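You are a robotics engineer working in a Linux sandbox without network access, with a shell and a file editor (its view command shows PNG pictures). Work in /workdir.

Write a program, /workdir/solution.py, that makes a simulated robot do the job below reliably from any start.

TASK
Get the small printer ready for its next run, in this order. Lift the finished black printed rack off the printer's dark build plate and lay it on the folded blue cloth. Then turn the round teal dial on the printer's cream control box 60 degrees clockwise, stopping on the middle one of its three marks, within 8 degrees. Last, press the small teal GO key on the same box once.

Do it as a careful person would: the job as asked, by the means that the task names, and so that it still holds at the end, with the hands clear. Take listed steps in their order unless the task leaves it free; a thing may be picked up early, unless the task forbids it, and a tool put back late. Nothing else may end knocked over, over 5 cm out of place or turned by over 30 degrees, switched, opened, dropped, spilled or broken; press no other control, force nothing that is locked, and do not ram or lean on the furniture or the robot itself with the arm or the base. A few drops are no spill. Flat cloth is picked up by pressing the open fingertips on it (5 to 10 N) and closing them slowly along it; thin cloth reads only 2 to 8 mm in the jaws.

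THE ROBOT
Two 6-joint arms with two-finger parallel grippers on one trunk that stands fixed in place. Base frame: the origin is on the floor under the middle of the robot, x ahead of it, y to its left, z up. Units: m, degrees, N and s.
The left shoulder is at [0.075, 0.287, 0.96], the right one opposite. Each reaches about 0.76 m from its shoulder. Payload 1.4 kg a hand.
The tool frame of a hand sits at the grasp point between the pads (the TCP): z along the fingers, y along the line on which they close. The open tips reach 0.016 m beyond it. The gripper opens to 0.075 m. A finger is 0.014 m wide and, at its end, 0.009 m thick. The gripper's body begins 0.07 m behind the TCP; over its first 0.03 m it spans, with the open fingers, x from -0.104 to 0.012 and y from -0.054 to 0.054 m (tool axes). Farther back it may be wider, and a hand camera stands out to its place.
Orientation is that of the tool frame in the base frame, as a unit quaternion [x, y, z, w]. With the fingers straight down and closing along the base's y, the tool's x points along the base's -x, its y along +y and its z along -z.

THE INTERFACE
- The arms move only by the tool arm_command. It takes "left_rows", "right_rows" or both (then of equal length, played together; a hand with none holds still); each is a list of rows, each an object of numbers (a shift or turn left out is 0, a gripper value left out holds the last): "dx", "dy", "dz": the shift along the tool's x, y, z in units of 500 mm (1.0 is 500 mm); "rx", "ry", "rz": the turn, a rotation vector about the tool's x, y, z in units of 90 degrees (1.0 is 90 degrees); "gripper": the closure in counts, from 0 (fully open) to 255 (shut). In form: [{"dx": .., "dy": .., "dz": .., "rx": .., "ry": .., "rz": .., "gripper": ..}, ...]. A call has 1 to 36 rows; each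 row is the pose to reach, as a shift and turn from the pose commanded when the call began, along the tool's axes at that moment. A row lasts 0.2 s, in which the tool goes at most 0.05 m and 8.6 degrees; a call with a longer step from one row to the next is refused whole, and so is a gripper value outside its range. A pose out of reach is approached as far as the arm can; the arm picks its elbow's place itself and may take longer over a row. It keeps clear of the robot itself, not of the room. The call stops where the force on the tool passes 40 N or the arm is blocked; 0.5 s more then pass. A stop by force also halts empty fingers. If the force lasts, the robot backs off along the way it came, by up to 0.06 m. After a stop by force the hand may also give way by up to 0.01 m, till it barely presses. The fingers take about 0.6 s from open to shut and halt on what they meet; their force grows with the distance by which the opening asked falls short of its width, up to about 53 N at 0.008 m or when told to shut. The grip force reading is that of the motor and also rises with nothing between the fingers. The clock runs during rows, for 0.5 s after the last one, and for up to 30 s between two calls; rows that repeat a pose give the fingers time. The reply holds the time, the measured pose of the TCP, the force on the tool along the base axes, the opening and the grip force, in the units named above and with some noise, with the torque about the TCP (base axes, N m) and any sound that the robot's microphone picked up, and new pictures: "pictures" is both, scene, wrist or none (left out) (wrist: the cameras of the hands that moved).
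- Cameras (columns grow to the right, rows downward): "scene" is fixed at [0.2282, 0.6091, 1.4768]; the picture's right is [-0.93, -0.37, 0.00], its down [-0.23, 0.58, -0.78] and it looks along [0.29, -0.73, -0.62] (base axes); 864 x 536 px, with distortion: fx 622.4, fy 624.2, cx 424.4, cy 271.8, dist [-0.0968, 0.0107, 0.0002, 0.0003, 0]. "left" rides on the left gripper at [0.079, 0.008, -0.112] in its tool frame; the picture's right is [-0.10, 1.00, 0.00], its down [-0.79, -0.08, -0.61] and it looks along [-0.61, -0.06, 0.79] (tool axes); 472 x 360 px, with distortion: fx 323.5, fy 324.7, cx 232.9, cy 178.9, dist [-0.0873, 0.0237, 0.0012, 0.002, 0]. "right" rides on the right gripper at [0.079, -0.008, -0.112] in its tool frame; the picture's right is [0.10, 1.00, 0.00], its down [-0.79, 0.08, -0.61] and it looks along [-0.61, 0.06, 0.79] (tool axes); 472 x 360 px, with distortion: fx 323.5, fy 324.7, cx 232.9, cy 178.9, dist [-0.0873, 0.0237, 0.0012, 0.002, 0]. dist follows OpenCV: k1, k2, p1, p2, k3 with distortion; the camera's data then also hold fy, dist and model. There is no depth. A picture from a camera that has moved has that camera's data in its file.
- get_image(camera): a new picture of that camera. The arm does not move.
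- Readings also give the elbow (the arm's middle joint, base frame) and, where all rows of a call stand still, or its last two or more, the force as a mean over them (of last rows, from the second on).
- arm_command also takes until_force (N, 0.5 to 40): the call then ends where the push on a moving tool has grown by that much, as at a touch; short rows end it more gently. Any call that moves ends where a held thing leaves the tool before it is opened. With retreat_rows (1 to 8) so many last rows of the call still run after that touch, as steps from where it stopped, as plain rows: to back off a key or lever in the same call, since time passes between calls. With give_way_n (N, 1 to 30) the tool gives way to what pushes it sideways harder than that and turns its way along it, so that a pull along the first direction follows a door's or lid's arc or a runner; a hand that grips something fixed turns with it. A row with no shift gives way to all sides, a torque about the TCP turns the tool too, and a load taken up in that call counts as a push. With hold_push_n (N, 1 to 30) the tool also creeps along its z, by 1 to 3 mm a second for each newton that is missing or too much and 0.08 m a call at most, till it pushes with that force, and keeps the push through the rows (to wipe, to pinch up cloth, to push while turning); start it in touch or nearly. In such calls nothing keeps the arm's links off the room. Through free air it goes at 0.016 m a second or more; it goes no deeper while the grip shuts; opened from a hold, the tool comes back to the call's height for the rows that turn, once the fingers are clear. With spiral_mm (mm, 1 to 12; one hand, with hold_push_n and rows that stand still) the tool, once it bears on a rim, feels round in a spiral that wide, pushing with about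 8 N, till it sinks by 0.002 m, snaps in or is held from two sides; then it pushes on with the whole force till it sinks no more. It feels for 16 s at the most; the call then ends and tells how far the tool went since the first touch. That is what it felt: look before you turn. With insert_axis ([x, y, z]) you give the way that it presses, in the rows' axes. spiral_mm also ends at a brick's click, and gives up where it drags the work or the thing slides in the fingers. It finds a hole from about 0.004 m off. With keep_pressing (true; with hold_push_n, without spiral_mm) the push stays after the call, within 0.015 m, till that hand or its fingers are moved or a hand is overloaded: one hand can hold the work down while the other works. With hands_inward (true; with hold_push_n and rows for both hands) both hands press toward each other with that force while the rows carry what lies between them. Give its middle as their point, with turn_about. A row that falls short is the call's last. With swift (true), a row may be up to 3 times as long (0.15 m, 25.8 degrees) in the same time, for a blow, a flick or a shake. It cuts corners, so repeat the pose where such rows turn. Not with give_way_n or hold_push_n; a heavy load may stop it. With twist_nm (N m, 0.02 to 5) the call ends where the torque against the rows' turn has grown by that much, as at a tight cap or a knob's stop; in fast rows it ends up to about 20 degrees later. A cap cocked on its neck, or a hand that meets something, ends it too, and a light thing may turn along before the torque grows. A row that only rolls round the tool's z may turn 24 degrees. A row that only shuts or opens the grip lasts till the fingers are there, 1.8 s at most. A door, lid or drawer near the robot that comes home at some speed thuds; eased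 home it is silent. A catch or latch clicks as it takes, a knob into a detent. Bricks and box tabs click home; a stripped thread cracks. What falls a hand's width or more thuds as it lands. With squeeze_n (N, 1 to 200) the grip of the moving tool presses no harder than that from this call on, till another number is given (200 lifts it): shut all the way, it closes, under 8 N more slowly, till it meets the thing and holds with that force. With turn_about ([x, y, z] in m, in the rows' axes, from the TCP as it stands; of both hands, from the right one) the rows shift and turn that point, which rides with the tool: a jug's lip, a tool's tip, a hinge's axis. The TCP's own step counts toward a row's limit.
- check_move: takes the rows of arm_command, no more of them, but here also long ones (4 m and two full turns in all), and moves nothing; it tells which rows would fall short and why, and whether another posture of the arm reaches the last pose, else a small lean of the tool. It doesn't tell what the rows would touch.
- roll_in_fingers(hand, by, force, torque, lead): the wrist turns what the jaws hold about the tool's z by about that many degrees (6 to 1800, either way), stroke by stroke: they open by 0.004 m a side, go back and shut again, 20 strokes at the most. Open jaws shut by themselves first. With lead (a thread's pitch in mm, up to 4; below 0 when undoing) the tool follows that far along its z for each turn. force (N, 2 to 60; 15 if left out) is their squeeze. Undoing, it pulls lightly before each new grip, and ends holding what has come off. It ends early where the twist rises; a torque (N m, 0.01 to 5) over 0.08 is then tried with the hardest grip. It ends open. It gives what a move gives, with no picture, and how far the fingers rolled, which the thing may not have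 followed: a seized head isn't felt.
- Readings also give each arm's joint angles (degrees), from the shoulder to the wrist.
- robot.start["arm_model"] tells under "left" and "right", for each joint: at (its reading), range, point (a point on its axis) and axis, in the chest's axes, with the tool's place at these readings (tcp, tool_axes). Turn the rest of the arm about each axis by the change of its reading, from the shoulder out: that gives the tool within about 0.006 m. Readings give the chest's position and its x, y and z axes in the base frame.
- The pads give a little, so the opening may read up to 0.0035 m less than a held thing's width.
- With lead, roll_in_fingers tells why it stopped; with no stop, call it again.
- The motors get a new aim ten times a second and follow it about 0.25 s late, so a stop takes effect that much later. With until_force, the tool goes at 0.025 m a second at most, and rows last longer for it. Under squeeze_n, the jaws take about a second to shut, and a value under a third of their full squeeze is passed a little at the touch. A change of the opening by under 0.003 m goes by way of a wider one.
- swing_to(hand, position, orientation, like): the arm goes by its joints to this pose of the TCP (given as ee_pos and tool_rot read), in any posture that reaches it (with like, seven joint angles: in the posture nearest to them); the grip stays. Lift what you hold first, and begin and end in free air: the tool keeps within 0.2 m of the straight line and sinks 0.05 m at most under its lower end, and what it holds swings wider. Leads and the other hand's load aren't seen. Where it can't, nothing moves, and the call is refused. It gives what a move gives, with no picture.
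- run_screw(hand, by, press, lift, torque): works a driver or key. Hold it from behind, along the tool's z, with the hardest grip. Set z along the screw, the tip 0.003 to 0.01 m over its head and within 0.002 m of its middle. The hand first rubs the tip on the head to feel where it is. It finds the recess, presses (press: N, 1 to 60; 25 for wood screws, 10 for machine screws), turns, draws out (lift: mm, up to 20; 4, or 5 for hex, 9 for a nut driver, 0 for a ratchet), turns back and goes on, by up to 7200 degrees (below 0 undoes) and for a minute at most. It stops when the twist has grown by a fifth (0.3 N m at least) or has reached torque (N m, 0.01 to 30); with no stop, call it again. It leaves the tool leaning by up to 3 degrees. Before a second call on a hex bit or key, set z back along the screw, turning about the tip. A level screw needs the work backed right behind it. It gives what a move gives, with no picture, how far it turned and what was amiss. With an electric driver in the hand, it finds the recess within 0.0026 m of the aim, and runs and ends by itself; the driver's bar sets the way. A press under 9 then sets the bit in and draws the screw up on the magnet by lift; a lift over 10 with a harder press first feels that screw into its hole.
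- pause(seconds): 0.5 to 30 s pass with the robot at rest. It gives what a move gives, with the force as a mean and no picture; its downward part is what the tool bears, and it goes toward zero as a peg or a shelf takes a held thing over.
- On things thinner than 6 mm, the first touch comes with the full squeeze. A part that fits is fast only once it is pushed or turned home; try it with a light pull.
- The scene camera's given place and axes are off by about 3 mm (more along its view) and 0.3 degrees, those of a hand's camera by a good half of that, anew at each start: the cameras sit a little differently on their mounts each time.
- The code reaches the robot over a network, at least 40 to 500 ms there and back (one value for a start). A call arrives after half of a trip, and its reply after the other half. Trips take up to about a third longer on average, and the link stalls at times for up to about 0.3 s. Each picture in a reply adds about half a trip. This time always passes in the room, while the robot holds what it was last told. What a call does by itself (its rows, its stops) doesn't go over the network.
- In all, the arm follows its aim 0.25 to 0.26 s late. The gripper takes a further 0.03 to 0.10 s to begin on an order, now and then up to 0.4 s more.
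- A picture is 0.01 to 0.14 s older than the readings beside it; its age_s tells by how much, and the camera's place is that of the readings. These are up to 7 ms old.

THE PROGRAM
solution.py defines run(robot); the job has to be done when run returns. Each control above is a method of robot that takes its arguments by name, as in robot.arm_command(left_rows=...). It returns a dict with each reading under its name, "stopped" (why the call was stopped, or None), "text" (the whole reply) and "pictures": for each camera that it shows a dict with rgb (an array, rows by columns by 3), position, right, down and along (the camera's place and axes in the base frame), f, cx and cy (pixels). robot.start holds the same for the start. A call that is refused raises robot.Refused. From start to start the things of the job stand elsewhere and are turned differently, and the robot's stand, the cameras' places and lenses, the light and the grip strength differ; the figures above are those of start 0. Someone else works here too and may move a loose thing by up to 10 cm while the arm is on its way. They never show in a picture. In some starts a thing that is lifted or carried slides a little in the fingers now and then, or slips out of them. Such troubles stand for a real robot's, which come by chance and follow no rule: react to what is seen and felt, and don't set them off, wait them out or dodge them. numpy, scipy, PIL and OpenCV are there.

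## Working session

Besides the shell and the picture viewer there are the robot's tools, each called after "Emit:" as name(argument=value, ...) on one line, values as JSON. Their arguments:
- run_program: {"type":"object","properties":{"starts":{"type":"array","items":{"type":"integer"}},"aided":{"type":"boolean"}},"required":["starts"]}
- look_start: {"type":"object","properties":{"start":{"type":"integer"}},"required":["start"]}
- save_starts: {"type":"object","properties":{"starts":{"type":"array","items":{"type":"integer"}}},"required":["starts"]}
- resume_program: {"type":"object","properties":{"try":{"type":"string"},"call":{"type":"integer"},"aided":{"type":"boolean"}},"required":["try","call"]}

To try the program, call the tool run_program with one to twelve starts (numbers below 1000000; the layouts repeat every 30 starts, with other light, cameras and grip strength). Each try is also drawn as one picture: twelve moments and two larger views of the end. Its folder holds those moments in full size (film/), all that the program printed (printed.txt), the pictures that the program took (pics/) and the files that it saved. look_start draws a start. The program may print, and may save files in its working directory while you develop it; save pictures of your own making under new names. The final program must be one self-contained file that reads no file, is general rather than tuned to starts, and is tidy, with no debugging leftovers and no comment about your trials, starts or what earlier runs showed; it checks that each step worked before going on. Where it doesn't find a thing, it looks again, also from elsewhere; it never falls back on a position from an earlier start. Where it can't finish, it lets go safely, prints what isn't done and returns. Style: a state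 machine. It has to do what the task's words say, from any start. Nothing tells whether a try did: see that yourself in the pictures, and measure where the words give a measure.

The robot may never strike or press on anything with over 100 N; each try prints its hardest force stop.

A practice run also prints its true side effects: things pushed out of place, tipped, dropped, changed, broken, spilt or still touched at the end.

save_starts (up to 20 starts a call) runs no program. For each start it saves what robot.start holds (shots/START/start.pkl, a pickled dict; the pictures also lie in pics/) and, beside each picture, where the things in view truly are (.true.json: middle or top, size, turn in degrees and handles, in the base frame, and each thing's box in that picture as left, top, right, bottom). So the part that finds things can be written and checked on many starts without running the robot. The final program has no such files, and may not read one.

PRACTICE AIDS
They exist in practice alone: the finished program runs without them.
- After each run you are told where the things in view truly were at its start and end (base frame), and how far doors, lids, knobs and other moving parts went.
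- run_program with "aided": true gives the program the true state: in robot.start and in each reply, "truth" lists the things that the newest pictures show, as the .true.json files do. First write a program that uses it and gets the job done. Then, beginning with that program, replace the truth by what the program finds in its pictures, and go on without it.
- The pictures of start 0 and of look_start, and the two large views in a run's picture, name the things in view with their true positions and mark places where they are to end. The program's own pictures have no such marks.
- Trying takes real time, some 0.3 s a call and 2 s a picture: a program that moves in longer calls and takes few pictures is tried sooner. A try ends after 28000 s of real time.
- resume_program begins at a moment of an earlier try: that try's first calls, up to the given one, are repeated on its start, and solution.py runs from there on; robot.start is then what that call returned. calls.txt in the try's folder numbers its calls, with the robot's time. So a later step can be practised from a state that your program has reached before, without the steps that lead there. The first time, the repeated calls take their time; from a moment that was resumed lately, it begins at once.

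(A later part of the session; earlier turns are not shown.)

View /workdir/dev/ends_061.png

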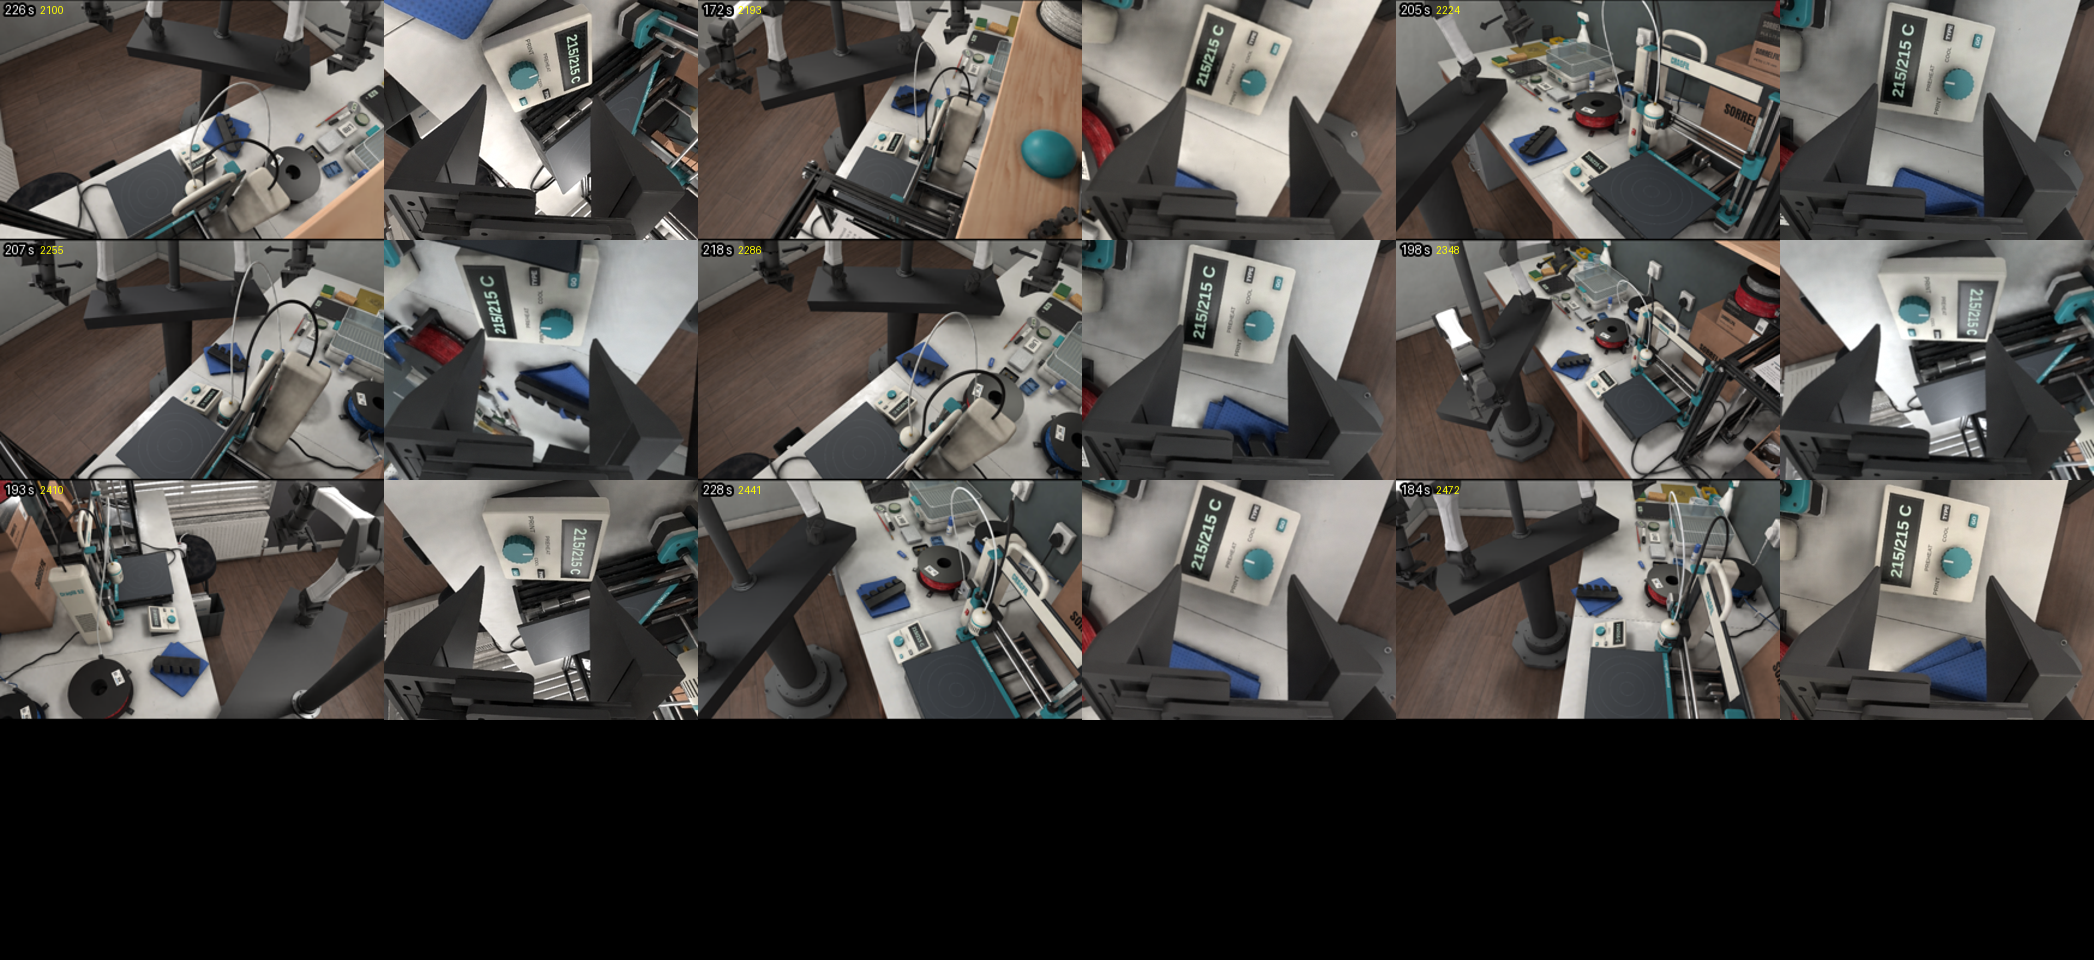

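View /workdir/dev/ends_062.png

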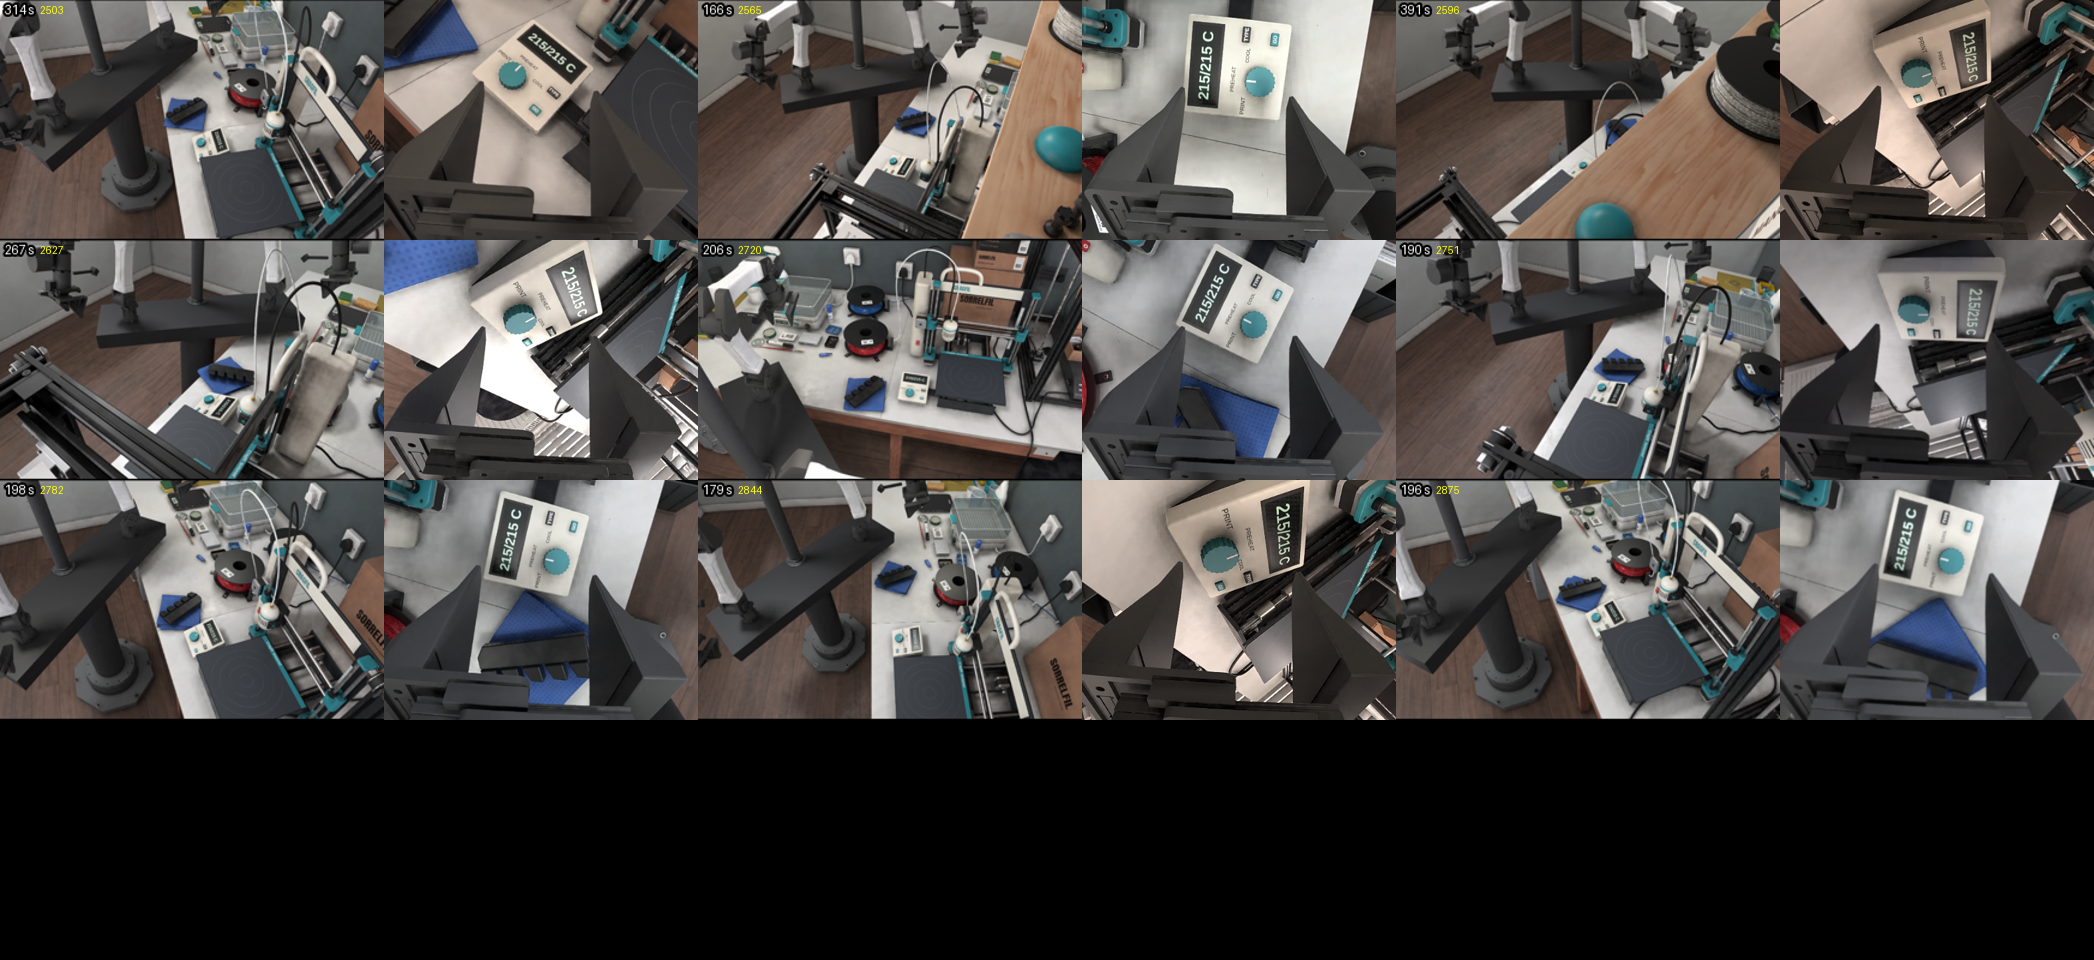

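View /workdir/runs/062_start2503/film.png

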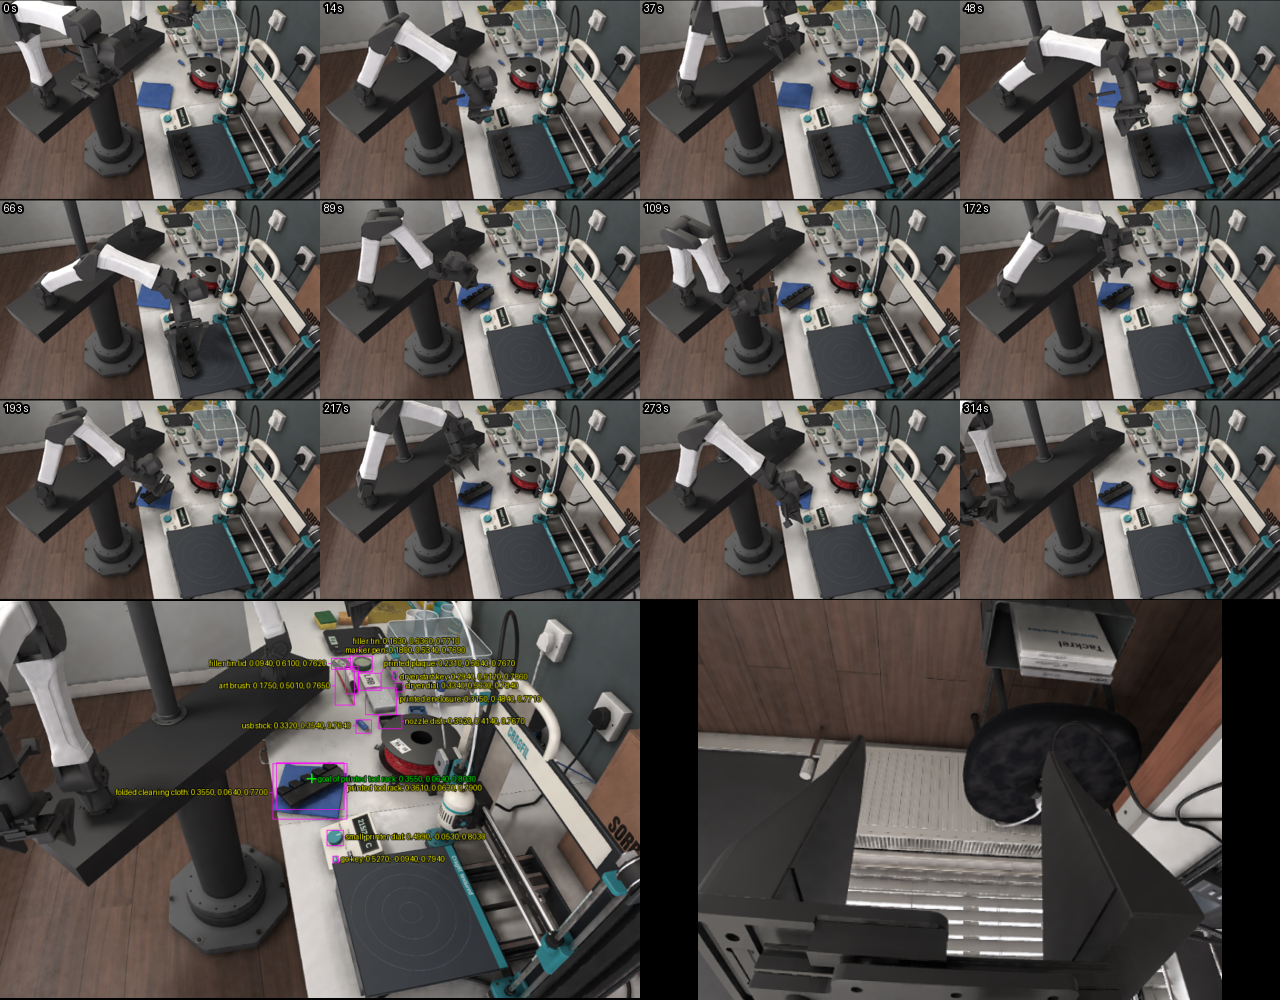

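View /workdir/runs/062_start2596/film.png

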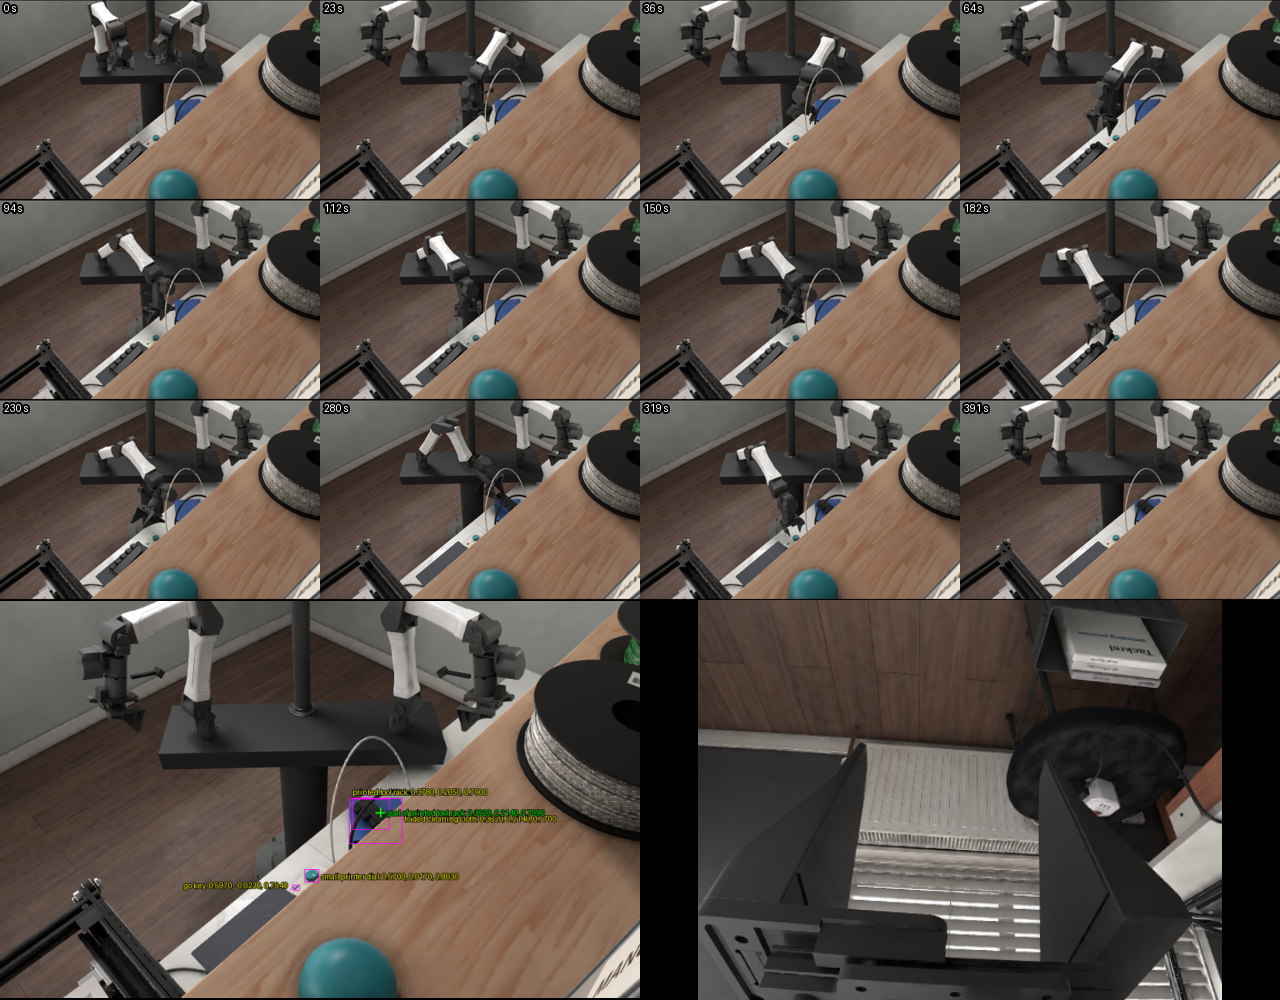

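```bash
cd /workdir && cut -c1-150 runs/062_start2596/calls.txt | head -130; ls runs/062_start2503/pics | head -80
```

```text
1 1.2 s pause
2 1.5 s get_image
3 5.7 s arm_command
4 9.3 s arm_command
5 12.7 s arm_command
6 14.0 s pause
7 14.3 s get_image
8 17.0 s arm_command
9 18.3 s pause
10 18.6 s get_image
11 22.9 s arm_command
12 26.9 s arm_command
13 28.2 s pause
14 28.5 s get_image
15 32.7 s arm_command
16 34.0 s pause
17 34.3 s get_image
18 35.9 s pause
19 36.1 s get_image
20 39.4 s arm_command
21 40.7 s pause
22 40.9 s get_image
23 45.6 s arm_command
24 46.9 s pause
25 47.2 s get_image
26 49.0 s pause
27 49.2 s get_image
28 56.3 s arm_command
29 57.6 s pause
30 57.9 s get_image
31 63.6 s arm_command
32 67.6 s arm_command
33 68.9 s pause
34 69.2 s get_image
35 80.6 s arm_command
36 84.5 s arm_command
37 88.1 s arm_command
38 89.4 s pause
39 89.7 s get_image
40 94.2 s arm_command
41 98.3 s arm_command
42 99.6 s pause
43 99.9 s get_image
44 103.1 s arm_command
45 104.3 s pause
46 104.6 s get_image
47 108.9 s arm_command
48 110.2 s pause
49 110.5 s get_image
50 112.0 s pause
51 112.3 s get_image
52 116.1 s arm_command
53 117.4 s pause
54 117.7 s get_image
55 119.4 s pause
56 119.7 s get_image
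57 124.2 s arm_command
58 125.4 s pause
59 125.7 s get_image
60 135.0 s arm_command
61 138.9 s arm_command
62 140.2 s pause
63 140.4 s get_image
64 150.2 s arm_command
65 151.5 s pause
66 151.8 s get_image
67 163.8 s arm_command
68 167.5 s arm_command
69 170.7 s arm_command
70 171.9 s arm_command
71 173.1 s arm_command
72 174.3 s arm_command
73 175.5 s arm_command
74 177.1 s arm_command
75 178.3 s arm_command
76 179.5 s arm_command
77 180.7 s arm_command
78 181.9 s pause
79 182.2 s get_image
80 182.7 s get_image
81 185.5 s pause
82 186.7 s arm_command
83 188.9 s arm_command
84 190.2 s pause
85 190.4 s get_image
86 195.6 s arm_command
87 196.8 s pause
88 197.1 s get_image
89 198.9 s pause
90 199.2 s get_image
91 203.8 s arm_command
92 205.1 s pause
93 205.4 s get_image
94 214.8 s arm_command
95 218.7 s arm_command
96 220.0 s pause
97 220.3 s get_image
98 229.8 s arm_command
99 231.1 s pause
100 231.4 s get_image
101 243.9 s arm_command
102 247.5 s arm_command
103 250.7 s arm_command
104 251.9 s arm_command
105 253.5 s arm_command
106 254.7 s arm_command
107 256.7 s arm_command
108 257.9 s arm_command
109 259.3 s arm_command
110 261.7 s arm_command
111 266.7 s arm_command
112 271.3 s arm_command
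113 272.4 s arm_command
114 273.6 s arm_command
115 274.9 s arm_command
116 276.1 s arm_command
117 277.3 s arm_command
118 278.5 s arm_command
119 279.7 s pause
120 280.0 s get_image
121 280.4 s get_image
122 282.5 s arm_command
123 284.5 s arm_command
124 285.7 s arm_command
125 286.9 s arm_command
126 288.1 s arm_command
127 289.3 s arm_command
128 290.5 s arm_command
129 292.9 s arm_command
130 298.5 s arm_command
000_left.json
000_left.png
000_right.json
000_right.png
000_scene.json
000_scene.png
002_scene.json
002_scene.png
007_right.json
007_right.png
013_right.json
013_right.png
016_right.json
016_right.png
020_right.json
020_right.png
022_scene.json
022_scene.png
025_right.json
025_right.png
028_scene.json
028_scene.png
032_right.json
032_right.png
037_right.json
037_right.png
045_scene.json
045_scene.png
046_right.json
046_right.png
059_scene.json
059_scene.png
064_right.json
064_right.png
069_right.json
069_right.png
072_scene.json
072_scene.png
076_right.json
076_right.png
080_right.json
080_right.png
089_scene.json
089_scene.png
090_right.json
090_right.png
099_scene.json
099_scene.png
100_right.json
100_right.png
112_right.json
112_right.png
114_scene.json
114_scene.png
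117_right.json
117_right.png
136_right.json
136_right.png
140_right.json
140_right.png
143_right.json
143_right.png
164_right.json
164_right.png
169_right.json
169_right.png
172_right.json
172_right.png
```

```bash
cd /workdir && cmp solution.py dev/final_060.py && echo unchanged && python -m py_compile solution.py && echo compiles; grep -nE "open\(|imread|imwrite|\.save\(|pickle|np\.load|truth|os\.|sys\." solution.py; grep -nE "^(import|from) " solution.py; sed -n 1,25p solution.py; echo ...; grep -c "" solution.py; echo; grep -l "left the tool" runs/06[012]_start*/printed.txt; cat runs/06[012]_start*/printed.txt | cut -c1-110 | sort | uniq -c
```

```text
unchanged
compiles
11:from collections import Counter, defaultdict
13:import cv2
14:import numpy as np
15:from scipy.ndimage import map_coordinates
16:from scipy.optimize import least_squares
17:from scipy.spatial.transform import Rotation
"""Get the small printer ready for its next run.

The job is a state machine (see Job): find the printer, lay the rack on the cloth, turn the
dial to its middle mark, press GO once, and take the hands away.

The arms' readings are off by degrees, so every picture of the control panel also serves to
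calibrate the camera and the arm that took it (see Survey). All planning is done in the printer's
frame: origin on the floor under the dial, x into the desk, y to the left, z up.
Lengths are in metres and angles in radians unless a name says otherwise.
"""
from collections import Counter, defaultdict

import cv2
import numpy as np
from scipy.ndimage import map_coordinates
from scipy.optimize import least_squares
from scipy.spatial.transform import Rotation

DEG = np.pi / 180
X, Y, Z = np.eye(3)
HANDS = ("left", "right")


class Trouble(Exception):
    """A step did not work out as planned."""
...
1684

runs/060_start2131/printed.txt
runs/060_start2689/printed.txt
runs/060_start2937/printed.txt
runs/062_start2503/printed.txt
     30 The printer is ready.
      1 lay_rack: the right arm was stopped: stopped in row 1 (right hand): the held thing left the tool; the commande
      1 lay_rack: the right arm was stopped: stopped in row 10 (right hand): the held thing left the tool; the command
      1 lay_rack: the right arm was stopped: stopped in row 12 (right hand): the held thing left the tool; the command
      1 lay_rack: the right arm was stopped: stopped in row 21 (right hand): the held thing left the tool; the command
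      1 lay_rack: the right arm was stopped: stopped in row 9 (right hand): the held thing left the tool; the commande
      5 pick_rack: the rack is no longer where it was
      1 pick_rack: the right arm was stopped: stopped in row 8 (right hand): the held thing left the tool; the command
```

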